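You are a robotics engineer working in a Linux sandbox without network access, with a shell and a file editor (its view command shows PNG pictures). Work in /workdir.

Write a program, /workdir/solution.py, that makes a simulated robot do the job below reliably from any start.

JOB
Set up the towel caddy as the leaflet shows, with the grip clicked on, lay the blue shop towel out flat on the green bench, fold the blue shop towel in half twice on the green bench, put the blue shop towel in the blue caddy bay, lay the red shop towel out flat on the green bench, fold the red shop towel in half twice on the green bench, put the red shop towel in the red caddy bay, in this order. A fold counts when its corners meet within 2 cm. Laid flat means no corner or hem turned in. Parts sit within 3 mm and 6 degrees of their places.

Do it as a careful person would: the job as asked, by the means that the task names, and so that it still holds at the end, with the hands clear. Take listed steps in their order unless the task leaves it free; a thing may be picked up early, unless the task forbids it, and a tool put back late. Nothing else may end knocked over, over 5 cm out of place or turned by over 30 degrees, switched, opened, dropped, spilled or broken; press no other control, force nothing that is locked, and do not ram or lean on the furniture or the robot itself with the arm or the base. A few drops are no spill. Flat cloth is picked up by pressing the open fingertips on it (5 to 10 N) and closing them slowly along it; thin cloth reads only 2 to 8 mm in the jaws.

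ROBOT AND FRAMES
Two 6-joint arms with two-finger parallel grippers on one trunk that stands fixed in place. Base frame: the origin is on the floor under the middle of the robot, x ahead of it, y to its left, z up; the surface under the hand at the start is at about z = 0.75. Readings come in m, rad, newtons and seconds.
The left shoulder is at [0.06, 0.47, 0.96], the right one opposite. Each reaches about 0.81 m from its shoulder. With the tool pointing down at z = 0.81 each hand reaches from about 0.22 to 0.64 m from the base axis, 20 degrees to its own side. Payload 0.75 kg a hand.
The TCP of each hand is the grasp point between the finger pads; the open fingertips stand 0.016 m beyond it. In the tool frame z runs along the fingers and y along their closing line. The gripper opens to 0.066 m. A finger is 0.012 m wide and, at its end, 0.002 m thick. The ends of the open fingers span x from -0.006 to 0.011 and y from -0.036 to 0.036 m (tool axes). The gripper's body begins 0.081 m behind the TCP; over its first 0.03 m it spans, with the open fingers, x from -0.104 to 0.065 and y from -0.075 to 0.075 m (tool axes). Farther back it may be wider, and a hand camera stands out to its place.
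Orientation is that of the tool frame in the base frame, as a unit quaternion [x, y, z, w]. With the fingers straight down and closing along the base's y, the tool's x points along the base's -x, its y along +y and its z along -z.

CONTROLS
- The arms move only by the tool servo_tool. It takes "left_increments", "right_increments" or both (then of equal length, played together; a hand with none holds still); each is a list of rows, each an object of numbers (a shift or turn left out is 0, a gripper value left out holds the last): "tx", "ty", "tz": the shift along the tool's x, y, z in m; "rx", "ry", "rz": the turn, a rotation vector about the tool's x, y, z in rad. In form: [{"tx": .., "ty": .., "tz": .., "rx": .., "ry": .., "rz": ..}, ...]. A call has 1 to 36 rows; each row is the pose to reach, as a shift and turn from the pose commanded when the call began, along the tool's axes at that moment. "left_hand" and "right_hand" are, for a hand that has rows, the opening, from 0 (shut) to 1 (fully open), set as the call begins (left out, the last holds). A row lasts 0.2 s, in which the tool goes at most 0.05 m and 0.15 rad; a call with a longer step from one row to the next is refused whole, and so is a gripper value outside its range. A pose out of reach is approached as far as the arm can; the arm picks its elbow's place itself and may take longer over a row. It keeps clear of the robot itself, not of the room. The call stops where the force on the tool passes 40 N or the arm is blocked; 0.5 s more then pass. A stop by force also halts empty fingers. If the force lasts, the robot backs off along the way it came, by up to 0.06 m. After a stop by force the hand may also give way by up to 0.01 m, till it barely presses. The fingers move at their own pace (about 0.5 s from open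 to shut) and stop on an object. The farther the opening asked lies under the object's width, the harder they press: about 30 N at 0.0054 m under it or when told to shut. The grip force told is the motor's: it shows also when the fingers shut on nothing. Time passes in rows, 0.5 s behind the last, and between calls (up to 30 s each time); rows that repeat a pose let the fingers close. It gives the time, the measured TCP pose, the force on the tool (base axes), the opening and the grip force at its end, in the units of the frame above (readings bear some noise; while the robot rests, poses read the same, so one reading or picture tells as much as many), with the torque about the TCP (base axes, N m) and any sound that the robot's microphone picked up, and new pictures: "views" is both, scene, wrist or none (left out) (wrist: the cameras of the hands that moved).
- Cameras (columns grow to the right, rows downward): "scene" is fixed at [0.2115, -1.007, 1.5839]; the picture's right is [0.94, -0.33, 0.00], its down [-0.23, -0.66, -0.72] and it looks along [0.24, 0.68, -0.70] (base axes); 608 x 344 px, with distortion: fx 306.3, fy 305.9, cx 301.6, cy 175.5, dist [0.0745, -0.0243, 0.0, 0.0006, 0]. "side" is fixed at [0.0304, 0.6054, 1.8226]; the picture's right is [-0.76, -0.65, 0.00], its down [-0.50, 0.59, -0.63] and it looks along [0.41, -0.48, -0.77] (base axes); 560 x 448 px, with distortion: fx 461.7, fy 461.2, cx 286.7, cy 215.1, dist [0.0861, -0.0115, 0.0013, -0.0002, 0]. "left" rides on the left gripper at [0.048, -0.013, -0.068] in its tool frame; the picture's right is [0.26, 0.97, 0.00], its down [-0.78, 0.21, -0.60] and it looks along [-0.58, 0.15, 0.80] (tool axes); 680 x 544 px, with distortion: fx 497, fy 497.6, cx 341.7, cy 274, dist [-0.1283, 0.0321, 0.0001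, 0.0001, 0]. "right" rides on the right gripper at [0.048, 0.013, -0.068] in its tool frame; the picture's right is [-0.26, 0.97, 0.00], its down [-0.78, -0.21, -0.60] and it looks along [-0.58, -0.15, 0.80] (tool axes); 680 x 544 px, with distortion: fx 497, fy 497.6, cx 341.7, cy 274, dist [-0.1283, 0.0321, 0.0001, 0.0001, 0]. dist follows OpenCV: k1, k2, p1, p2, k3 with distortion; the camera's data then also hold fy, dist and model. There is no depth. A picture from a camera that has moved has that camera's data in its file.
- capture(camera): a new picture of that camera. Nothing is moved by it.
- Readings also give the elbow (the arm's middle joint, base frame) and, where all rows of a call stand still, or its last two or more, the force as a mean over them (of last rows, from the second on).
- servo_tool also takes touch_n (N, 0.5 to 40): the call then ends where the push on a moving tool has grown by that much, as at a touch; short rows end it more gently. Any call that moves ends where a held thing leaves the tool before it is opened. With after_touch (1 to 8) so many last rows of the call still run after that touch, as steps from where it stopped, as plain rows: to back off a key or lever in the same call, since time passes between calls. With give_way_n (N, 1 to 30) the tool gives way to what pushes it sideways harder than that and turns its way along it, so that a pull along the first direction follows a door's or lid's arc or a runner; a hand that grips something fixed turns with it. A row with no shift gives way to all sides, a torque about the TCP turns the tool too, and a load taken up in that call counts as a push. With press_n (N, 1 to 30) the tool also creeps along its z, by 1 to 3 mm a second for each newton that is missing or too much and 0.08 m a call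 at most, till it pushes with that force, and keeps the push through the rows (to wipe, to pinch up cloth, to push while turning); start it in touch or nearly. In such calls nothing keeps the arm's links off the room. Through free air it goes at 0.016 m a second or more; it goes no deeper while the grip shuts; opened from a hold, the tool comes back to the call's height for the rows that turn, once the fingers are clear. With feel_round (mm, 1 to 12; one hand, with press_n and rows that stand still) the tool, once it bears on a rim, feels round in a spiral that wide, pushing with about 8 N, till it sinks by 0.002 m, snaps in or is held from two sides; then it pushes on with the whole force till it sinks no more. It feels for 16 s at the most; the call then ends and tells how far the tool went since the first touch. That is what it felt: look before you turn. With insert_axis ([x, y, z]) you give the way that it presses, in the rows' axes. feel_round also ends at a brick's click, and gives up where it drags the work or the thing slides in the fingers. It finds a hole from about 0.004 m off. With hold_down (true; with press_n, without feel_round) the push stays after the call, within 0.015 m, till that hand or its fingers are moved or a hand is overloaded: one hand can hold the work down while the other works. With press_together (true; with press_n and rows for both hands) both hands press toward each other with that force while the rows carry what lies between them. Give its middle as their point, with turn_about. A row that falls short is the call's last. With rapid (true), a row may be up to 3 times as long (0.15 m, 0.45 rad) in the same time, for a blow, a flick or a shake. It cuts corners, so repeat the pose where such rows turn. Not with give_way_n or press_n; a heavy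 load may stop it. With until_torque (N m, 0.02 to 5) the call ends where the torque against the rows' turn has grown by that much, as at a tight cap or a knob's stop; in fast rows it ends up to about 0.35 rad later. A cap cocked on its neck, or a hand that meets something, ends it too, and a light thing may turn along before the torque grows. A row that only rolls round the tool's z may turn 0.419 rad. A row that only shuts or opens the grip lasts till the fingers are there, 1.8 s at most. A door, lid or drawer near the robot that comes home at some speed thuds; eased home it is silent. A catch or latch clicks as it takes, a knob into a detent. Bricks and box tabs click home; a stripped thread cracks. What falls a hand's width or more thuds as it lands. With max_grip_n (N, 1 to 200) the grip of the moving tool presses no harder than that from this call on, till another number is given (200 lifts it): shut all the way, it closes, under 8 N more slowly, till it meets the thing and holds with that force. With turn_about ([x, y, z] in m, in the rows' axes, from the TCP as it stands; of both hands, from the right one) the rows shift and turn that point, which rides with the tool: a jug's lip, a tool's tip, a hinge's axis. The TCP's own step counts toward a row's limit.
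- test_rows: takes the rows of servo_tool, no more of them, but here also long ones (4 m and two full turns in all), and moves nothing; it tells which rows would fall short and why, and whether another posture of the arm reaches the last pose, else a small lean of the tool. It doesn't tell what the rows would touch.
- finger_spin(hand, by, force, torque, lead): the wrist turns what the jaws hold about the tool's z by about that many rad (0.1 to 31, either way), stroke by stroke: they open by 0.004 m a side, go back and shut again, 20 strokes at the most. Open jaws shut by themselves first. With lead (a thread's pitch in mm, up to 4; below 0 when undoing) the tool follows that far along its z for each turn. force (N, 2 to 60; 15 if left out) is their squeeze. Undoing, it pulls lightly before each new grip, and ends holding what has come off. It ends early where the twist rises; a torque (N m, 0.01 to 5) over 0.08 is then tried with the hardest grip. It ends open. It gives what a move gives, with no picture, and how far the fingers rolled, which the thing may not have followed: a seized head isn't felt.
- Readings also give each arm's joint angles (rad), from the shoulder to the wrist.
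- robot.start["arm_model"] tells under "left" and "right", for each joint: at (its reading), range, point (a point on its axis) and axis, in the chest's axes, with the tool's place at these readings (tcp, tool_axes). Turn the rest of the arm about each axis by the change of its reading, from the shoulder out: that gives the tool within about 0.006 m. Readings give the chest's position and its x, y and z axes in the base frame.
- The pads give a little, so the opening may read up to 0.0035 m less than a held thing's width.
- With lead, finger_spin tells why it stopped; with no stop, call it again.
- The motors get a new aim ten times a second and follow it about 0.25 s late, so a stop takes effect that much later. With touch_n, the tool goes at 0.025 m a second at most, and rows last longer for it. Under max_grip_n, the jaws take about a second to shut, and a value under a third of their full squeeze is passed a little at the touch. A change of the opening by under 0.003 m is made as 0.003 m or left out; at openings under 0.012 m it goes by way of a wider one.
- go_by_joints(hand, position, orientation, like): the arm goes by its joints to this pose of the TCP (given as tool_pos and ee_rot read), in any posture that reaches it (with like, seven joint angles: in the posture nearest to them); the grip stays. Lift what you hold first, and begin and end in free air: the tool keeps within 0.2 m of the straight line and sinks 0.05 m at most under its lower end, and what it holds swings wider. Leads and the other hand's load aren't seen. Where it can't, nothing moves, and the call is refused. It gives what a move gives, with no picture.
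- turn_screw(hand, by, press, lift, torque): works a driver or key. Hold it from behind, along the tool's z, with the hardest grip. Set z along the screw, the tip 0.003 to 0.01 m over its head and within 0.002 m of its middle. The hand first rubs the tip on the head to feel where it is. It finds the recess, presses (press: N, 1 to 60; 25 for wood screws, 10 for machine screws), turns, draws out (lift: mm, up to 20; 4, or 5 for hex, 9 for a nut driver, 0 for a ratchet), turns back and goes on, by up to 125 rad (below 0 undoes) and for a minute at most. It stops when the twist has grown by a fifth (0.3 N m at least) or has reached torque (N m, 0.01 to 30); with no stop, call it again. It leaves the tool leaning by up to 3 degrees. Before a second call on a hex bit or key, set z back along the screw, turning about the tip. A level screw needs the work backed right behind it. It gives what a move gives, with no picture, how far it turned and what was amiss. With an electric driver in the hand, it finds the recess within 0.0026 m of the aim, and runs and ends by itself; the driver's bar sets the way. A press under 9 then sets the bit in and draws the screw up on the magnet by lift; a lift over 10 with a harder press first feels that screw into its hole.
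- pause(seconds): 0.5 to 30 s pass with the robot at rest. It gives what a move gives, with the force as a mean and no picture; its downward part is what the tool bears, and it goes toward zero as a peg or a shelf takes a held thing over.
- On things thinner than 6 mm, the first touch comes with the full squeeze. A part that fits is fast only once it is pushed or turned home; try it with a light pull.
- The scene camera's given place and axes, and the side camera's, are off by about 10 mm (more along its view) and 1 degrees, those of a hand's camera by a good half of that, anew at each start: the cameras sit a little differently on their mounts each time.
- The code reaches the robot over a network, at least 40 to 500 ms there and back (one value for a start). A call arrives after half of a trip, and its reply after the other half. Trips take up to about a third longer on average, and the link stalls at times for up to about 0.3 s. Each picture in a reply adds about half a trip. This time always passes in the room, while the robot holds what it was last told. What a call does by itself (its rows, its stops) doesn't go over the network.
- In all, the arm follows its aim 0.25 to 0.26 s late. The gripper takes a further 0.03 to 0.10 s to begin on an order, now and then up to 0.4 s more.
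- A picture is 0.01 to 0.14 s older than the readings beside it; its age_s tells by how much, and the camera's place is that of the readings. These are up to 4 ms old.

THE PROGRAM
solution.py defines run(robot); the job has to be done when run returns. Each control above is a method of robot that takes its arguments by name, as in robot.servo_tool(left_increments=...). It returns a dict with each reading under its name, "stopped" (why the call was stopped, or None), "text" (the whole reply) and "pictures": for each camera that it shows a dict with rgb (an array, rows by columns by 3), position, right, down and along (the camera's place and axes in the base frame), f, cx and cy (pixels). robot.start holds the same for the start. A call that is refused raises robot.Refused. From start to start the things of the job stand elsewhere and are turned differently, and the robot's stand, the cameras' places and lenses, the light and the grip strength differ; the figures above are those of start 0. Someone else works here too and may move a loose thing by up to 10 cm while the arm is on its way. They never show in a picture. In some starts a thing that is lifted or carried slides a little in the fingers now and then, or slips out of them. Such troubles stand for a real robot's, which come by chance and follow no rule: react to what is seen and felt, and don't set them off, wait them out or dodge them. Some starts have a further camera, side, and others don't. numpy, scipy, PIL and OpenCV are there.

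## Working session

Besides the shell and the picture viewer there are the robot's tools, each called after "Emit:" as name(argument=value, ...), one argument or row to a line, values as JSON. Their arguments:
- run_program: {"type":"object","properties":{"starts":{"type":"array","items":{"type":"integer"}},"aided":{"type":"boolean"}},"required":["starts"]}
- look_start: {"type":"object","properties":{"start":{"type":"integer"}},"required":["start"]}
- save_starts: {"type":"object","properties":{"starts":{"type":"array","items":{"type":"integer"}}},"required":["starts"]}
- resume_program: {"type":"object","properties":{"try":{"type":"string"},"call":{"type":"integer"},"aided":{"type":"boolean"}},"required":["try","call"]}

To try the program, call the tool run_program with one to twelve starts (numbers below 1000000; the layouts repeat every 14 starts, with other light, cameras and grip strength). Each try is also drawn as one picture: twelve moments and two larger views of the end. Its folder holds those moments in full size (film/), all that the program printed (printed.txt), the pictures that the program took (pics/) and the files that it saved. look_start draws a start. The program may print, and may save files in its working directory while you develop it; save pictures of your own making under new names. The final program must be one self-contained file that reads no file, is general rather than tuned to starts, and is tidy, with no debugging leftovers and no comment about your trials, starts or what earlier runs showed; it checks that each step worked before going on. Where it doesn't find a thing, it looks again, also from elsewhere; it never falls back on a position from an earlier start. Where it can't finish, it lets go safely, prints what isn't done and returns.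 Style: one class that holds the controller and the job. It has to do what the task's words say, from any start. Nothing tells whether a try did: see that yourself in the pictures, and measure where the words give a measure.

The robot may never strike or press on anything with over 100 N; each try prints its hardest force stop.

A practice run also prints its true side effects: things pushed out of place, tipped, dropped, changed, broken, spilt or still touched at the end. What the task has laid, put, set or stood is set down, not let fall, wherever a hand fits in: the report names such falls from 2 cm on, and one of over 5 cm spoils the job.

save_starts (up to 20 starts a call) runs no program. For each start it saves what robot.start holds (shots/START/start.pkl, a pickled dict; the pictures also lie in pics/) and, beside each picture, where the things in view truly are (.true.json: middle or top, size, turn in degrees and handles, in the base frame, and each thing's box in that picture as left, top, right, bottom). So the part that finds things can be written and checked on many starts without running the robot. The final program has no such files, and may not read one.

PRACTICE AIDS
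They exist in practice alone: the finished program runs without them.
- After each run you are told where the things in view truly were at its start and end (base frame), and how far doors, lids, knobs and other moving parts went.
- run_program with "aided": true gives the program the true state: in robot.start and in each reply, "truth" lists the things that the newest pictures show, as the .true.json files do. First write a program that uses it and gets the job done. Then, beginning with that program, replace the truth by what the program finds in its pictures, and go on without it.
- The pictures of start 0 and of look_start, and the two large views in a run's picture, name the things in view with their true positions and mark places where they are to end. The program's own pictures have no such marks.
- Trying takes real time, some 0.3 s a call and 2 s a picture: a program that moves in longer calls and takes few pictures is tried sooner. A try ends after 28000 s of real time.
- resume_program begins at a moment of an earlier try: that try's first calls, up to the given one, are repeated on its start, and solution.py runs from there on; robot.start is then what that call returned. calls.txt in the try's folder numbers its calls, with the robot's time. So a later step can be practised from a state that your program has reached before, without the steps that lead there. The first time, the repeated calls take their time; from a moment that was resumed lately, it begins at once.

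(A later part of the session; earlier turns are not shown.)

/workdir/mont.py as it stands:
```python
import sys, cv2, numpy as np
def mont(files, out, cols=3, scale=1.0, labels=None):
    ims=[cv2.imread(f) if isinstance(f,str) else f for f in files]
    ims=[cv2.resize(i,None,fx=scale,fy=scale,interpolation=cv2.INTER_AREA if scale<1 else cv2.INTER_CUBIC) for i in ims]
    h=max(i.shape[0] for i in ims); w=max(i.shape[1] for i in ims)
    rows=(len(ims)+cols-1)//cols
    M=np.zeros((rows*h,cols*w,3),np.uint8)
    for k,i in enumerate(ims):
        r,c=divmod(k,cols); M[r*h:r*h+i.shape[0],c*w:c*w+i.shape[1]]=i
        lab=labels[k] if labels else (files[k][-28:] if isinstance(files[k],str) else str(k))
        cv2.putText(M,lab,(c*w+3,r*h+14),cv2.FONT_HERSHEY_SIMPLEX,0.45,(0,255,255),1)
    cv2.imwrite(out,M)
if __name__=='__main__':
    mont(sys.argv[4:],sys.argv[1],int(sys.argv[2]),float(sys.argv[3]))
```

```bash
cd /workdir; python3 an9.py 074; python3 an8.py 074; for d in runs/074*; do echo $d $(cat $d/printed.txt | tail -1); done
```

```text
173   ! [966 1600s] TOWEL FAILED red the red towel is not folded and stowed
173 bluenips[0.0,-0.003,0.003],stow2,redo0,force_redoFalse,steps16,passes3 st N001122 f1 2 4 plumb [30,27,28,31] F2 [9,9,10][-2,-20,-18]z[5,7,4,8] =22 BAY [-8,-28,-15][19,-19,14]z[11,9,10,15] =43
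173 rednips[0.0],stow3,redo1,force_redoTrue,steps28,passes3 st N0011NNN0NN f1 2 11 plumb [16,2,25,31] F2 [15,-6,-10][-13,17,26]z[3,1,1,10] =47
174   ! [441 644s] TOWEL FAILED blue the blue towel is not folded and stowed
174 bluenips[0.0],stow3,redo0,force_redoFalse,steps16,passes3 st N001122 f1 5 7 plumb [14,4,33,32] F2 [16,-12,-18][-10,22,31]z[3,1,1,8] =54 BAY [5,-28,-62][-2,15,32]z[10,11,7,16] =75
175 bluenips[0.0,-0.003,0.003],stow3,redo0,force_redoFalse,steps16,passes3 st N001122 f1 8 7 plumb [17,1,29,32] F2 [21,-5,-7][-12,6,10]z[1,1,3,11] =37 BAY [15,-13,-13][-1,8,8]z[7,7,10,17] =31
175 rednips[0.0],stow2,redo0,force_redoFalse,steps16,passes3 st N001122 f1 20 11 plumb [20,1,28,33] F2 [18,-8,-14][-6,0,4]z[1,1,5,17] =37 BAY [14,18,-10][32,38,56]z[7,7,20,22] =59
176 bluenips[0.0],stow2,redo0,force_redoFalse,steps16,passes3 st N001122 f1 2 6 plumb [15,13,17,32] F2 [3,3,-10][2,14,33]z[1,3,1,6] =35 BAY [10,10,6][0,8,24]z[7,8,9,16] =26
176 rednips[0.0,-0.003,0.003],stow2,redo1,force_redoTrue,steps28,passes3 st N0011NNN00111222 f1 7 2 plumb [8,40,41,48] F2 [-36,-29,-27][38,31,30]z[1,5,3,8] =52 BAY [-25,-18,-22][30,43,47]z[14,10,7,10] =52
177   ! [991 1497s] TOWEL FAILED red the red towel is not folded and stowed
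177 bluenips[0.0,-0.003,0.003],stow2,redo0,force_redoFalse,steps16,passes3 st N001122 f1 4 6 plumb [25,22,46,45] F2 [11,-19,-11][-1,-25,10]z[1,3,6,4] =39 BAY [25,26,29][-6,-21,-4]z[9,7,12,10] =34
177 rednips[0.0],stow3,redo1,force_redoTrue,steps28,passes3 st N0011NNNNN f1 5 12 plumb [17,1,16,36] F2 [33,9,-13][-41,-16,15]z[5,1,1,10] =73
178 bluenips[0.0],stow3,redo0,force_redoFalse,steps16,passes3 st NN001122 f1 5 2 plumb [15,4,26,33] F2 [16,-11,-13][-9,6,10]z[4,1,6,9] =36 BAY [2,-24,-41][5,15,27]z[10,10,13,16] =49
178 rednips[0.0,-0.003,0.003],stow3,redo0,force_redoFalse,steps16,passes3 st N001122 f1 18 10 plumb [28,24,28,45] F2 [10,5,-6][-1,-12,-7]z[1,1,4,17] =23 BAY [1,-13,-27][33,24,36]z[7,7,9,20] =47
179   ! [453 707s] TOWEL FAILED blue the blue towel is not folded and stowed
179 bluenips[0.0,-0.003,0.003],stow3,redo0,force_redoFalse,steps16,passes3 st N001122 f1 4 5 plumb [20,4,30,38] F2 [20,-4,-8][-9,15,25]z[1,1,1,6] =44 BAY [14,-15,-40][3,21,35]z[7,7,7,10] =63
180   ! [922 1461s] TOWEL FAILED red the red towel is not folded and stowed
180 bluenips[0.0],stow2,redo0,force_redoFalse,steps16,passes3 st N001122 f1 6 8 plumb [20,28,19,33] F2 [-15,1,-14][8,-13,16]z[1,3,2,8] =33 BAY [-12,13,-9][2,-5,27]z[7,8,17,13] =39
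180 rednips[0.0,-0.003,0.003],stow2,redo1,force_redoTrue,steps28,passes3 st N0011NNNNN f1 5 8 plumb [22,8,23,31] F2 [16,5,-5][-6,1,17]z[1,1,2,10] =32
181   ! [446 713s] TOWEL FAILED blue the blue towel is not folded and stowed
181 bluenips[0.0,-0.003,0.003],stow2,redo0,force_redoFalse,steps16,passes3 st N001122 f1 11 6 plumb [17,3,27,43] F2 [15,-8,-23][-13,13,26]z[3,1,1,6] =55 BAY [33,4,-32][-54,-33,24]z[22,51,63,14] =108
182 bluenips[0.0],stow3,redo0,force_redoFalse,steps16,passes3 st N001122 f1 5 5 plumb [14,12,12,32] F2 [5,6,-13][3,6,21]z[1,3,4,9] =26 BAY [12,33,15][4,3,16]z[7,8,7,14] =33
182 rednips[0.0,-0.003,0.003],stow3,redo0,force_redoFalse,steps16,passes3 st N001122 f1 7 10 plumb [14,1,26,30] F2 [23,-5,-8][-8,1,3]z[1,1,4,14] =35 BAY [18,-10,-16][-1,-3,-5]z[8,7,10,22] =37
183   ! [752 1293s] TOWEL FAILED red the red towel is not folded and stowed
183 bluenips[0.0,-0.003,0.003],stow3,redo0,force_redoFalse,steps16,passes3 st N001122 f1 10 5 plumb [18,8,30,36] F2 [14,-10,-23][-7,22,30]z[1,1,1,5] =52 BAY [-5,-40,-56][12,27,28]z[7,7,7,10] =63
183 rednips[0.0],stow2,redo0,force_redoFalse,steps16,passes3 st N001122 f1 8 8 plumb [26,16,30,35] F2 [38,22,21][25,20,17]z[1,1,4,16] =45 BAY [39,27,-15][24,10,20]z[7,19,11,21] =54
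184   ! [947 1409s] TOWEL FAILED red the red towel is not folded and stowed
184 bluenips[0.0],stow2,redo0,force_redoFalse,steps16,passes3 st N001122 f1 6 6 plumb [22,14,13,28] F2 [14,13,-1][-5,-11,-6]z[3,3,5,11] =17 BAY [73,74,60][47,38,50]z[7,7,8,13] =87
184 rednips[0.0,-0.003,0.003],stow2,redo1,force_redoTrue,steps28,passes3 st N0011NNNNN f1 7 5 plumb [16,1,28,43] F2 [16,-7,-15][-10,11,22]z[3,1,1,6] =45
173 b 3 fold [9,9,10] staged [10,9,9] scoop [9,7,7] on rim [-6,-20,12]z[46,74] in bay [-8,-28,-18]z[11,16] end [-8,-28,-15] [134,134,126,146] w ['0.004']  0.0047]]
174 b 3 fold [16,-12,-18] staged [18,-16,-23] scoop [18,-15,-21] on rim [1,-25,-57]z[29,70] in bay [5,-29,-65]z[10,17] end [5,-28,-62] [163,153,131,150] w ['0.0047']  0.0073]]
175 b 3 fold [21,-5,-7] staged [20,-5,-7] scoop [20,-6,-7] on rim [45,19,33]z[34,66] in bay [14,-14,-12]z[7,18] end [15,-13,-13] [150,136,140,142] w ['0.0059']  0.007]]
175 r 3 fold [18,-8,-14] staged [18,-8,-13] scoop [18,-9,-26] on rim [15,20,72]z[59,128] in bay [15,14,-15]z[7,24] end [14,18,-10] [133,130,128,155] w ['0.0063']  0.0063]]
176 b 3 fold [3,3,-10] staged [3,3,-11] scoop [3,3,-12] on rim [4,4,25]z[51,87] in bay [10,9,14]z[7,36] end [10,10,6] [120,143,132,153] w ['0.0073']  0.0088]]
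176 r 3 fold [-36,-29,-27] staged [-33,-27,-26] scoop [-30,-25,-26] on rim [-24,-32,-29]z[37,68] in bay [-25,-19,-23]z[14,10] end [-25,-18,-22] [139,134,129,152] w ['0.0065']  0.0075]]
177 b 3 fold [11,-19,-11] staged [10,-23,-9] scoop [11,-22,-10] on rim [3,20,22]z[60,85] in bay [26,21,24]z[9,17] end [25,26,29] [136,145,122,140] w ['0.0037']  0.0037]]
178 b 3 fold [16,-11,-13] staged [16,-10,-12] scoop [15,-10,-19] on rim [-1,-15,-26]z[25,75] in bay [3,-24,-47]z[10,21] end [2,-24,-41] [155,137,142,141] w ['0.0031']  0.0034]]
178 r 3 fold [10,5,-6] staged [9,2,-8] scoop [9,4,-9] on rim [1,-12,-14]z[33,71] in bay [-1,-16,-29]z[7,20] end [1,-13,-27] [145,139,131,142] w ['0.0037']  0.0078]]
179 b 3 fold [20,-4,-8] staged [22,-5,-12] scoop [22,-7,-15] on rim [9,-20,-35]z[41,67] in bay [13,-16,-42]z[7,9] end [14,-15,-40] [157,166,142,127] w ['0.0032']  0.0072]]
180 b 3 fold [-15,1,-14] staged [-15,2,-14] scoop [-15,1,-16] on rim [-1,5,12]z[43,95] in bay [-12,12,-13]z[7,19] end [-12,13,-9] [156,130,137,125] w ['0.0058']  0.0078]]
181 b 3 fold [15,-8,-23] staged [16,-8,-24] scoop [16,-8,-24] on rim [33,13,-11]z[34,75] in bay [33,5,-33]z[22,16] end [33,4,-32] [238,163,152,117] w ['0.0072']  0.0082]]
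182 b 3 fold [5,6,-13] staged [3,4,-18] scoop [4,4,-16] on rim [4,21,34]z[32,60] in bay [8,24,11]z[7,23] end [12,33,15] [156,135,139,124] w ['0.0067']  0.0078]]
182 r 3 fold [23,-5,-8] staged [24,-4,-10] scoop [24,-6,-20] on rim [25,8,14]z[48,83] in bay [18,-11,-27]z[7,24] end [18,-10,-16] [142,152,132,136] w ['0.0033']  0.0037]]
183 b 3 fold [14,-10,-23] staged [15,-17,-31] scoop [17,-18,-31] on rim [-6,-41,-35]z[40,80] in bay [-5,-42,-59]z[7,15] end [-5,-40,-56] [157,149,140,132] w ['0.0034']  0.0034]]
183 r 3 fold [38,22,21] staged [32,18,17] scoop [27,15,11] on rim [27,24,15]z[54,82] in bay [39,27,-16]z[7,21] end [39,27,-15] [139,172,140,151] w ['0.003']  0.0064]]
184 b 3 fold [14,13,-1] staged [14,13,0] scoop [14,12,-1] on rim [30,53,73]z[31,82] in bay [69,70,54]z[7,15] end [73,74,60] [135,143,139,136] w ['0.0035']  0.0036]]
runs/074_start173
runs/074_start174
runs/074_start175
runs/074_start176
runs/074_start177
runs/074_start178
runs/074_start179
runs/074_start180
runs/074_start181
runs/074_start182
runs/074_start183
runs/074_start184
```

```bash
cd /workdir && diff src_072/p7_towel.py src/p7_towel.py | head -150; grep -n "TUNE =" -A3 src_072/p0_head.py; python3 an9.py 072 | cut -c1-220
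```

```text
136,137c136,140
<         """Pinches up so many plies at each grip. Tells whether every hand holds them and no more."""
<         poses, hands = {hand: self.grip_pose(grip, tilt=LEVEL * (plies == 2)) for hand, grip in grips.items()}, list(grips)
---
>         """Pinches up so many plies at each grip; a hand that gets nothing tries again a little farther in.
> 
>         Tells whether every hand holds them and no more.
>         """
>         poses = {hand: self.grip_pose(grip, tilt=LEVEL * (plies == 2)) for hand, grip in grips.items()}
141,162c144,165
<             self.crease(poses, bite)
<         self.touch_down(poses, 10 if plies == 2 else 7)
<         if self.hold(hands, 2, grip=dict.fromkeys(hands, 0.0), max_grip_n=30):
<             self.hold(hands, 2, grip=dict.fromkeys(hands, 0.0))
<         self.log("pinched", [(gap(poses[hand], self.pose(hand))[:3] * 1000, self.width(hand), grips[hand].pitch) for hand in grips])
<         return all(self.holds_cloth(hand) and (self.width(hand) < 0.005 or plies > 1) for hand in hands)
< 
<     def crease(self, poses, opening):
<         """Nips a ridge into the strip under both hands, so that its two plies rise as one in the pinch that follows."""
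<         wide, narrow = np.array(TUNE.seed) / JAW
<         if TUNE.pin:
<             self.hold(["left"], 1, grip={"left": 0.0})
<             self.touch_down(poses, TUNE.nip)
<             self.hold(["right"], 2, grip={"right": narrow}, max_grip_n=30)
<             self.mark("seed")
<             self.follow({"left": [raised(poses["left"], z) for z in (0, 0.006, 0.016, 0.02)]})
<             self.hold(["left"], 1, grip={"left": wide})
<             self.touch_down({"left": poses["left"]}, 10)
<             self.hold(["left"], 2, grip={"left": narrow})
<         else:
<             self.touch_down(poses, TUNE.nip)
<             self.hold(HANDS, 2, grip=dict.fromkeys(HANDS, narrow), max_grip_n=30)
---
>             self.crease(grips, poses, bite)
>         for attempt in range(3):
>             if attempt:
>                 self.move({hand: raised(pose, 0.02) for hand, pose in poses.items()}, 0.1)
>                 self.hold(list(poses), grip=dict.fromkeys(poses, bite / JAW))
>             self.touch_down(poses, 10 if plies == 2 else 7)
>             if self.hold(list(poses), 2, grip=dict.fromkeys(poses, 0.0), max_grip_n=30):
>                 self.hold(list(poses), 2, grip=dict.fromkeys(poses, 0.0))
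>             self.log("pinched", [(gap(poses[hand], self.pose(hand))[:3] * 1000, self.width(hand), grips[hand].pitch) for hand in poses])
>             poses = {hand: (pose[0] + 0.003 * (grips[hand].along + grips[hand].inward), pose[1])
>                      for hand, pose in poses.items() if not self.holds_cloth(hand)}
>             if not poses:
>                 return plies > 1 or max(map(self.width, grips)) < 0.005
>         return False
> 
>     def crease(self, grips, poses, opening):
>         """Nips a crease into the strip under both hands and strokes it flat again, so that its two plies rise
>         as one in the pinch that follows."""
>         for shift in TUNE.nips:
>             spots = {hand: (pose[0] + shift * grips[hand].inward, pose[1]) for hand, pose in poses.items()}
>             self.touch_down(spots, 10)
>             self.hold(HANDS, 2, grip=dict.fromkeys(HANDS, TUNE.seed[1] / JAW), max_grip_n=30)
164,165c167,169
<         self.follow({hand: [raised(pose, z) for z in (0, 0, 0.002, 0.008, 0.016, 0.02)] for hand, pose in poses.items()})
<         self.hold(HANDS, 1, grip=dict.fromkeys(HANDS, opening / JAW))
---
>             self.hold(HANDS, 2, grip=dict.fromkeys(HANDS, TUNE.seed[0] / JAW))
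>             self.follow({hand: [raised(pose, z) for z in (0, 0, 0.002, 0.008, 0.016, 0.02)] for hand, pose in spots.items()})
>         self.hold(HANDS, grip=dict.fromkeys(HANDS, opening / JAW))
296c300
<     def offer_hem(self, towel, boldness):
---
>     def offer_hem(self, towel, boldness, way):
304d307
<         way = 0
323c326
<     def spread(self, towel, boldness):
---
>     def spread(self, towel, boldness, favoured=0):
330c333
<             (towel, grips, way), plies = self.offer_hem(towel, boldness), 1
---
>             (towel, grips, way), plies = self.offer_hem(towel, boldness, favoured), 1
461a465,485
>     def is_trim(self, towel):
>         """Whether no ply sticks out of the twice folded towel."""
>         quad = self.quad_of(towel)
>         return quad.sides.max() + quad.curls.max() + quad.bends.max() < SIDE / 2 + 0.024
> 
>     def unfold(self, towel):
>         """Takes a badly folded towel by the top of its open end, lays it out as a strip and turns the strip's hem
>         away from the robot. Returns it as it then lies."""
>         _, _, left, right = self.square_of(towel, SIDE / 2)[0]
>         along = unit(right - left)
>         ahead = np.cross(UP, along)
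>         grips = self.plan_grips({"left": (left + 0.02 * along + 0.03 * ahead, along, ahead),
>                                  "right": (right - 0.02 * along + 0.03 * ahead, -along, ahead)}, 0.35)
>         if not grips:
>             return towel
>         if self.pinch(towel, grips, 0.032, 4):
>             self.lay_out(grips, -1)
>         self.let_go(HANDS)
>         towel = self.find_towel(towel.colour, WORK)
>         return self.slide_towel(towel, towel.centre, WORK, np.pi / 2)
> 
481,482c505,507
<                 route = [compose(self.caddy, fingertips_at((LABELS[towel.colour], v, z), hand_down(0.0))) for v, z in STOWS[TUNE.stow]]
<                 self.carry({"right": route[:3]}, 0.07)
---
>                 route = [compose(self.caddy, fingertips_at((LABELS[towel.colour], v, z), hand_down(0.0, 0.0, lean)))
>                          for v, z, lean in STOWS[TUNE.stow]]
>                 self.carry({"right": route[:4]}, 0.07)
484c509
<                 self.carry({"right": route[3:]}, 0.07)
---
>                 self.carry({"right": route[4:]}, 0.07)
504c529
<         towel, folds, tries, neat = self.find_towel(colour), None, 0, False
---
>         towel, folds, tries, neat, redone = self.find_towel(colour), None, 0, False, 0
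506,507c531,538
<             seen = self.folds_of(towel)
<             if folds is not None and seen not in (folds, folds + 1) and not TUNE.redo and folds:
---
>             seen, favoured = self.folds_of(towel), 0
>             packed = folds in (1, 2) and towel.area < 0.4 * SIDE ** 2
>             if packed and folds == 1 and redone < TUNE.redo and (seen != 2 or not self.is_trim(towel) or TUNE.force_redo):
>                 self.log("REDO", seen, self.is_trim(towel))
>                 towel, seen, favoured, redone, tries = self.unfold(towel), None, 1, redone + 1, 0
>             elif packed and TUNE.until > 2 and np.abs(self.quad_of(towel).sides - SIDE / 2).max() < 0.03:
>                 seen = 2
>             elif folds and seen not in (folds, folds + 1):
517c548
<                     towel = self.spread(towel, 0.3 * max(0, tries - 5))
---
>                     towel = self.spread(towel, 0.3 * max(0, tries - 5), favoured)
90:TUNE = SimpleNamespace(bites=(0.040, 0.055), seed=(0.035, 0.017), pin=False, nip=10, stow=0, insets=(0.020, 0.020), way=1, lean=1.0, shift=0.0,
91-                       scoop=0.054, tilt=0.05, force=4, release=0.6, steps=16, passes=3, redo=False, until=3,
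92-                       edge=0.005, inset=0.011, flip=1, over=0.005, slack=0.0005)
93-
161   ! [134 228s] ASSEMBLY FAILED the red clip does not go into its place
161   ! [329 535s] TOWEL FAILED blue the blue towel is not folded and stowed
161 bluepinFalse,nip15,stow0 st N001
162   ! [392 695s] TOWEL FAILED blue the blue towel is not folded and stowed
162 bluepinTrue,nip10,stow1 st N0011 f1 5 9 plumb [11,1,15,34] F2 [2,19,-7][-48,-37,10]z[7,1,10,11] =60
163 bluepinFalse,nip15,stow1 st N001122 f1 11 4 plumb [34,21,31,31] F2 [14,10,9][-9,2,-2]z[1,1,1,4] =17 BAY [-7,-10,-16][4,12,10]z[7,10,8,10] =19
163 redpinTrue,nip10,stow0 st N001122 f1 5 7 plumb [32,30,29,33] F2 [2,3,2][-3,-5,-4]z[1,2,3,14] =14 BAY [-2,-3,-9][0,-5,1]z[7,9,11,22] =18
164 bluepinTrue,nip10,stow0 st N001122 f1 4 6 plumb [28,14,28,33] F2 [16,3,3][-9,7,7]z[2,3,2,11] =22 BAY [2,-9,-19][-6,6,11]z[11,12,12,19] =28
164 redpinFalse,nip15,stow0 st NNN001122 f1 14 2 plumb [31,29,31,50] F2 [9,14,6][11,15,23]z[2,3,7,1] =24 BAY [3,3,-11][13,18,35]z[9,13,17,7] =37
165   ! [714 1028s] TOWEL FAILED red the red towel is not folded and stowed
165 bluepinFalse,nip15,stow0 st NN001122 f1 3 3 plumb [33,31,28,29] F2 [12,11,19][-2,-6,-9]z[2,2,4,6] =21 BAY [-3,0,6][2,-8,-12]z[10,11,11,13] =17
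165 redpinTrue,nip10,stow1 st N0011
166   ! [611 1100s] TOWEL FAILED red the red towel is not folded and stowed
166 bluepinTrue,nip10,stow1 st N001122 f1 7 6 plumb [29,25,27,30] F2 [5,7,6][0,-2,-1]z[1,2,3,10] =11 BAY [-4,-2,-1][4,2,1]z[7,7,8,16] =10
166 redpinFalse,nip15,stow1 st NNNNN
167 bluepinFalse,nip15,stow1 st N001122 f1 4 7 plumb [28,26,26,31] F2 [5,8,8][-1,-4,-5]z[1,2,3,11] =14 BAY [-4,0,-1][5,0,0]z[8,9,10,17] =10
167 redpinTrue,nip10,stow0 st N001122 f1 9 10 plumb [61,50,46,61] F2 [11,19,11][-3,-6,-3]z[4,1,1,15] =20 BAY [2,2,-14][0,0,2]z[8,9,11,24] =22
168 bluepinTrue,nip10,stow0 st N001122 f1 8 9 plumb [31,29,30,37] F2 [4,10,4][1,-7,-4]z[4,6,4,13] =12 BAY [-14,-11,-36][3,-4,5]z[11,12,12,22] =38
168 redpinFalse,nip15,stow0 st N001122 f1 12 9 plumb [19,1,26,36] F2 [19,-7,-11][-15,-10,-6]z[4,1,6,17] =35 BAY [10,-28,-32][0,1,0]z[7,7,9,21] =44
169   ! [385 664s] TOWEL FAILED blue the blue towel is not folded and stowed
169 bluepinFalse,nip15,stow0 st N0011 f1 5 6 plumb [33,37,29,42] F2 [2,19,13][2,-22,-16]z[4,6,1,12] =30
170 bluepinTrue,nip10,stow1 st N001122 f1 9 4 plumb [32,27,29,31] F2 [5,6,3][0,-2,-8]z[1,2,4,6] =10 BAY [-1,0,-10][4,2,0]z[7,9,10,12] =11
170 redpinFalse,nip15,stow1 st N001122 f1 5 8 plumb [37,29,29,34] F2 [12,13,13][-4,-8,-8]z[1,1,2,12] =19 BAY [-11,-9,-23][3,-3,6]z[9,9,9,21] =27
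171   ! [169 324s] ASSEMBLY FAILED the divider is not in its place
171 bluepinFalse,nip15,stow1 st N001122 f1 4 2 plumb [15,11,11,26] F2 [7,8,-7][-2,-16,-3]z[2,4,4,6] =20 BAY [-5,-18,-33][0,-3,-5]z[27,34,31,46] =38
171 redpinTrue,nip10,stow0 st N001122 f1 20 11 plumb [34,28,26,35] F2 [18,23,15][13,6,10]z[1,2,2,20] =26 BAY [9,9,-1][-6,-8,-20]z[17,32,32,51] =39
172   ! [463 680s] TOWEL FAILED blue the blue towel is not folded and stowed
172 bluepinTrue,nip10,stow0 st N0011 f1 6 7 plumb [38,1,1,42] F2 [74,60,15][-97,-69,-7]z[9,1,1,8] =122
```

```bash
cd /workdir; cat wm.py t43.py; python3 wm.py 074 173,174,175,176,178,179 bseed,bpinched 200,560,180,460 4
```

```text
# wm.py RUN starts tags [crop]
import sys,glob,cv2,numpy as np
from mont import mont
run,starts,tags=sys.argv[1],sys.argv[2].split(','),sys.argv[3].split(','); F=[];L=[]
x0,x1,y0,y1=map(int,sys.argv[4].split(',')) if len(sys.argv)>4 else (0,680,0,544)
for k in starts:
    for t in tags:
        f=glob.glob(f'runs/{run}_start{k}/w_*_{t}_r.png'); im=cv2.imread(f[0]) if f else np.zeros((544,680,3),np.uint8)
        im=im[y0:y1,x0:x1].astype(float); g=im.max(2); im=np.clip(255*(im/np.percentile(g,97))**.9,0,255).astype(np.uint8)
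        F.append(im); L.append(k+' '+t)
cols=int(sys.argv[5]) if len(sys.argv)>5 else len(tags)
mont(F,'v/a.png',cols,min(1.5,1560/cols/(x1-x0)),L)
import sys,glob,re,numpy as np
f=lambda a:str(np.round(a,1).tolist()).replace(' ','')
def arr(l,tag): return np.array(eval('[['+l.split(tag)[1].split('[[',1)[1].lstrip('[').split(']]')[0]+']]'),float)
R={0:[],1:[]}
for run in sys.argv[1:]:
  for d in sorted(glob.glob(f'runs/{run}*')):
    L=open(d+'/log.txt').read().split('\n')
    for i,l in enumerate(L):
        if 'TRUE pinched' in l:
            st=[x for x in L[:i] if 'STATE' in x][-1][-1]
            if st not in '01': continue
            st=int(st)
            try: P=arr([x for x in L[i:i+4] if 'plumb' in x or 'hanging' in x][0],'TRUE')
            except IndexError: continue
            A=arr([x for x in L[:i] if 'SEEN' in x][-1],'TRUE'); sp=[eval(x[x.rindex('['):]) for x in [x for x in L[:i] if 'spans' in x][-2:]]
            g=eval([x for x in L[:i] if 'pinched' in x and 'TRUE' not in x][-1].split('pinched')[1])
            if st==0:
                o=np.argsort(-A[:,1]); row=[]
                for k,pair in enumerate((o[:2],o[2:])):
                    pair=pair[np.argsort(-A[pair,0])]; ax=A[pair[0]]-A[pair[1]]; ax/=np.linalg.norm(ax)
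                    row+=[(np.array(sp[k])-A[pair].mean(0)-[0,0,750])@ax,g[k][0][0],P[pair[0],2]-P[pair[1],2]]
                R[0].append(row)
                if max(abs(row[2]),abs(row[5]))>14: print(d[5:],f(row))
            else:
                o=np.argsort(-A[:,0]); ax=A[o[:2]].mean(0)-A[o[2:]].mean(0); ax/=np.linalg.norm(ax)
                R[1].append([(np.array(sp[1])-A.mean(0)-[0,0,750])@ax,g[1][0][0],g[0][0][0],g[1][0][1]])
for k in R: a=np.array(R[k]); print(k,len(a),'med',f(np.median(a,0)),'sd',f(a.std(0)),'mad',f(1.48*np.median(abs(a-np.median(a,0)),0)))
```

View /workdir/v/a.png

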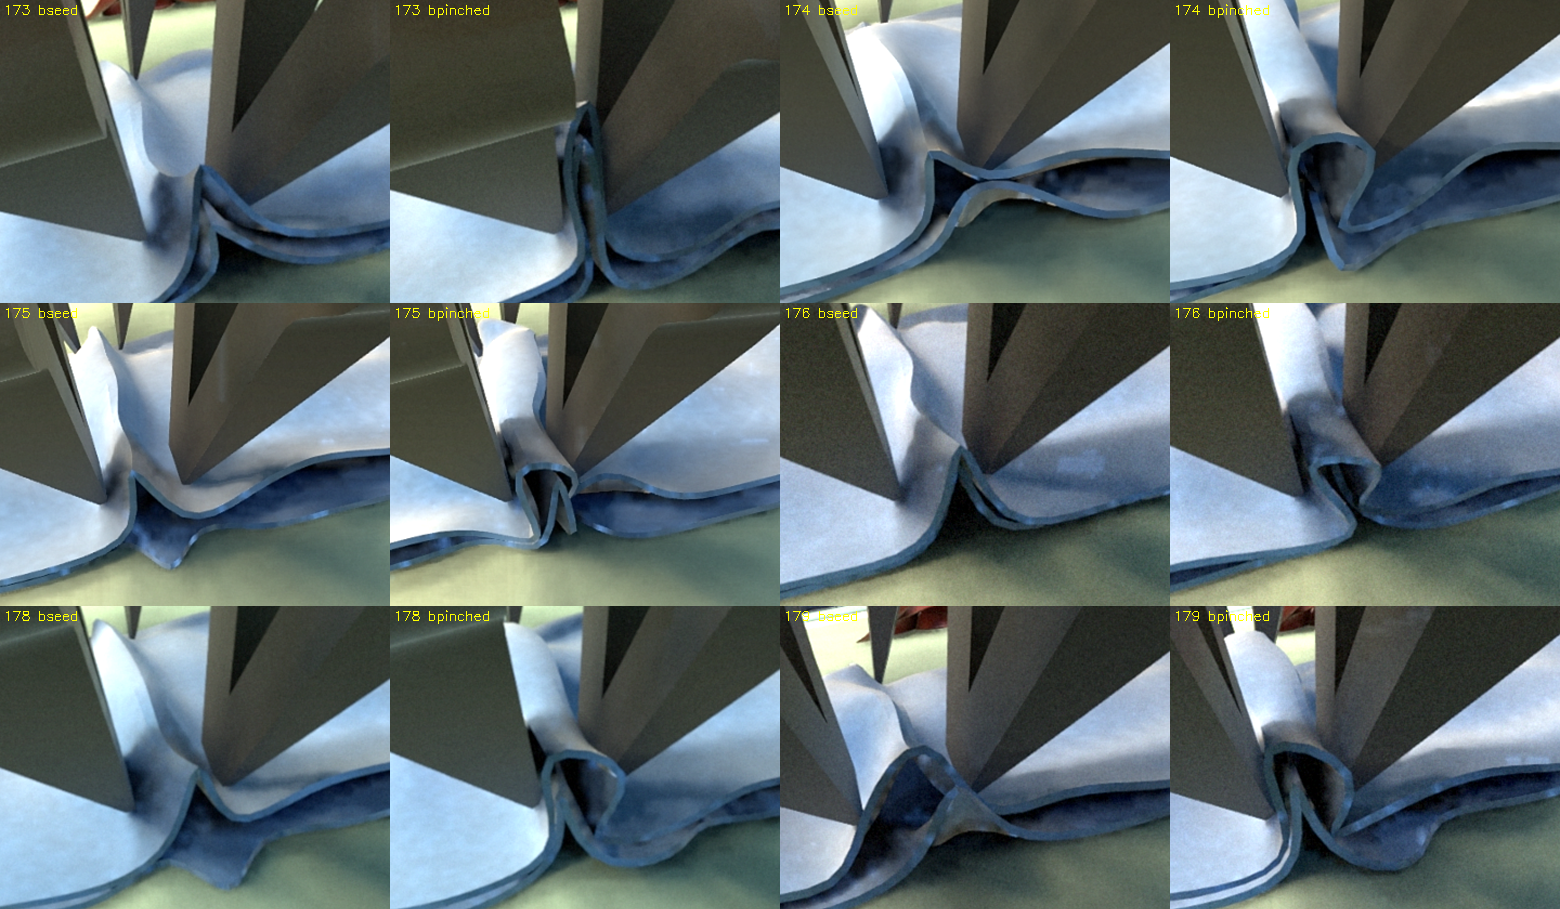

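```bash
cd /workdir && python3 wm.py 072 162,163,164,165,166,167,168,169,170,171,172 bseed,bpinched 220,540,200,440 6; cat exp7.py exp8.py | head -120; python3 an9.py 069 2>/dev/null | cut -c1-200
```

```text
from exp6 import *
RECIPES=dict(base=[(66,0,7,30)],soft=[(66,0,3,30)],two=[(40,0,7,30),(58,0,7,30)],narrow=[(42,0,9,30)],fast=[(66,0,7,200)],part=[(40,20,7,30),(60,0,7,30)])
class Exp7(Exp6):
    plan=()
    def corners(s):
        s.robot.capture(camera='side' if s.has_side else 'scene'); return np.array(s.true(s.colour+' shop towel')['own_corners'])*1000-[0,0,750]
    def gather(s,towel,grips,name,tag):
        poses, hands = {hand: s.grip_pose(grip) for hand, grip in grips.items()}, list(grips); R=RECIPES[name]
        s.approach(towel,poses,R[0][0]/66)
        for k,(w0,w1,F,sq) in enumerate(R):
            if k:
                s.follow({h:[poses[h]]*2 for h in hands},grip=dict.fromkeys(hands,max(14,R[k-1][1]+3)/66))
                s.follow({h:[raised(poses[h],z) for z in (.008,.016,.02)] for h in hands})
                s.hold(hands,1,grip=dict.fromkeys(hands,w0/66))
            s.touch_down(poses,F)
            if k: s.snap(tag+'a')
            s.hold(hands,2,grip=dict.fromkeys(hands,w1/66),max_grip_n=sq)
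        s.log("pinched", [(gap(poses[hand], s.pose(hand))[:3] * 1000, s.width(hand), grips[hand].pitch) for hand in grips])
        return poses
    def pinch(s,towel,grips,bite,plies=1):
        s.second=plies==2
        if plies!=2: return Dev.pinch(s,towel,grips,bite,plies)
        s.log('RECIPE',s.plan[-1]); s.gather(towel,grips,s.plan[-1],'m'); return all(map(s.holds_cloth,HANDS))
    def trial(s,towel,node,name,tag):
        (far_right, far_left, near_left, near_right), angle = s.square_of(towel, SIDE/2); spots=[]
        for side, far, near in ((-1, far_left, near_left), (1, far_right, near_right)):
            ahead = unit(far - near); inward = side * np.cross(UP, ahead); spot = (far + near) / 2 + 0.03 * inward
            before, behind, beside = (s.span_of(towel, spot, axis) for axis in (ahead, -ahead, -inward))
            spots.append(spot + ((before - behind) / 2+node*SIDE/20) * ahead + (.02 - beside) * inward)
        left, right = spots; along = unit(right - left); ahead = np.cross(UP, along)
        g=s.plan_grips({"left": (left, along, ahead), "right": (right, -along, ahead)}, .35)
        if not g: s.log('no grips'); return towel
        A=s.corners(); P=s.gather(towel,g,name,tag); W=[round(s.width(h)*1e4) for h in HANDS]
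        s.move({h:raised(p,.04) for h,p in P.items()},.1,rest=1); B=s.corners(); s.snap(tag+'b')
        o=np.argsort(-A[:,0]); BO,LI=sorted(o[:2],key=lambda k:-A[k,2]); TO,UI=sorted(o[2:],key=lambda k:-A[k,2]); o=[BO,LI,UI,TO]
        tip=fingertips_of(s.pose('right'))*1000-[0,0,750]; f=lambda a:str(np.round(a).astype(int).tolist()).replace(' ','')
        short=np.array([1,1,0,0] if node>0 else [0,0,1,1])
        used=np.abs(A[o,0]-right[0]*1000)-np.where(short,np.linalg.norm((B[o]-tip)[:,[0,2]],axis=1),np.abs(B[o,0]-tip[0])+22)
        s.log('TRIAL',name,node,'used',f(used),'w',f(W),'pitch',[round(x.pitch,2) for x in g.values()])
        s.touch_down(P,5); s.hold(HANDS,2,grip=dict.fromkeys(HANDS,1.0)); s.move({h:s.pose(h)[0]+.08*UP for h in HANDS},.15)
        return s.find_towel(s.colour,WORK)
    tried=False
    def fold(s,towel,folds):
        if folds==1 and not s.tried and abs(s.square_of(towel,SIDE/2)[1])<.3:
            s.tried=True
            for node,name,tag in zip((5,-5),s.plan,'fn'): towel=s.trial(towel,node,name,tag)
            s.log('STATE',s.colour,1)
        return super().fold(towel,folds)
from exp6 import *
class Exp8(Exp6):
    recipe=None; F=10
    def pinch(s,towel,grips,bite,plies=1):
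        s.second=plies==2
        if plies!=2: return Dev.pinch(s,towel,grips,bite,plies)
        hands=list(grips); F=s.F; push=dict.fromkeys(hands,-F*UP)
        P=lambda tilts:{h:s.grip_pose(g,0,0,t) for (h,g),t in zip(grips.items(),tilts)}
        if not s.approach(towel,P([0,0]),1.0): return False
        s.touch_down(P([0,0]),F); Z=[]
        def rd(h):
            p=s.pose(h); y=p[1][:,1]*np.sign(p[1][0,1]); return fingertips_of(p)[2]*1000-750,y[2]*1000
        Z.append([rd(h) for h in hands])
        for t in (.045,-.045,.045):
            s.follow({h:[p]*2 for h,p in P([t,t]).items()},forces=push); Z.append([rd(h) for h in hands])
        Z=np.array(Z); c=(Z[2,:,0]-(Z[1,:,0]+Z[3,:,0])/2)/68
        s.log('ROCK',Z.transpose(1,0,2).round(2).tolist(),'c',c*1000)
        poses=P(np.clip(c,-.03,.03)); s.log('RECIPE',s.recipe)
        for k,(w0,w1) in enumerate(s.recipe):
            if k: s.follow({h:[poses[h]]*2 for h in hands})
            s.follow({h:[raised(poses[h],z) for z in (.002,.008,.016,.02)] for h in hands})
            s.hold(hands,1,grip=dict.fromkeys(hands,w0/66))
            s.touch_down(poses,F); s.log('pressed',[rd(h) for h in hands])
            if k: s.snap('ma')
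            s.hold(hands,2,grip=dict.fromkeys(hands,w1/66),max_grip_n=30); s.log('closed',[rd(h) for h in hands])
            if w1: s.snap('seed'); Dev.truth(s,'seeded')
        s.log("pinched", [(gap(poses[hand], s.pose(hand))[:3] * 1000, s.width(hand), grips[hand].pitch) for hand in grips])
        return all(map(s.holds_cloth,hands))
```

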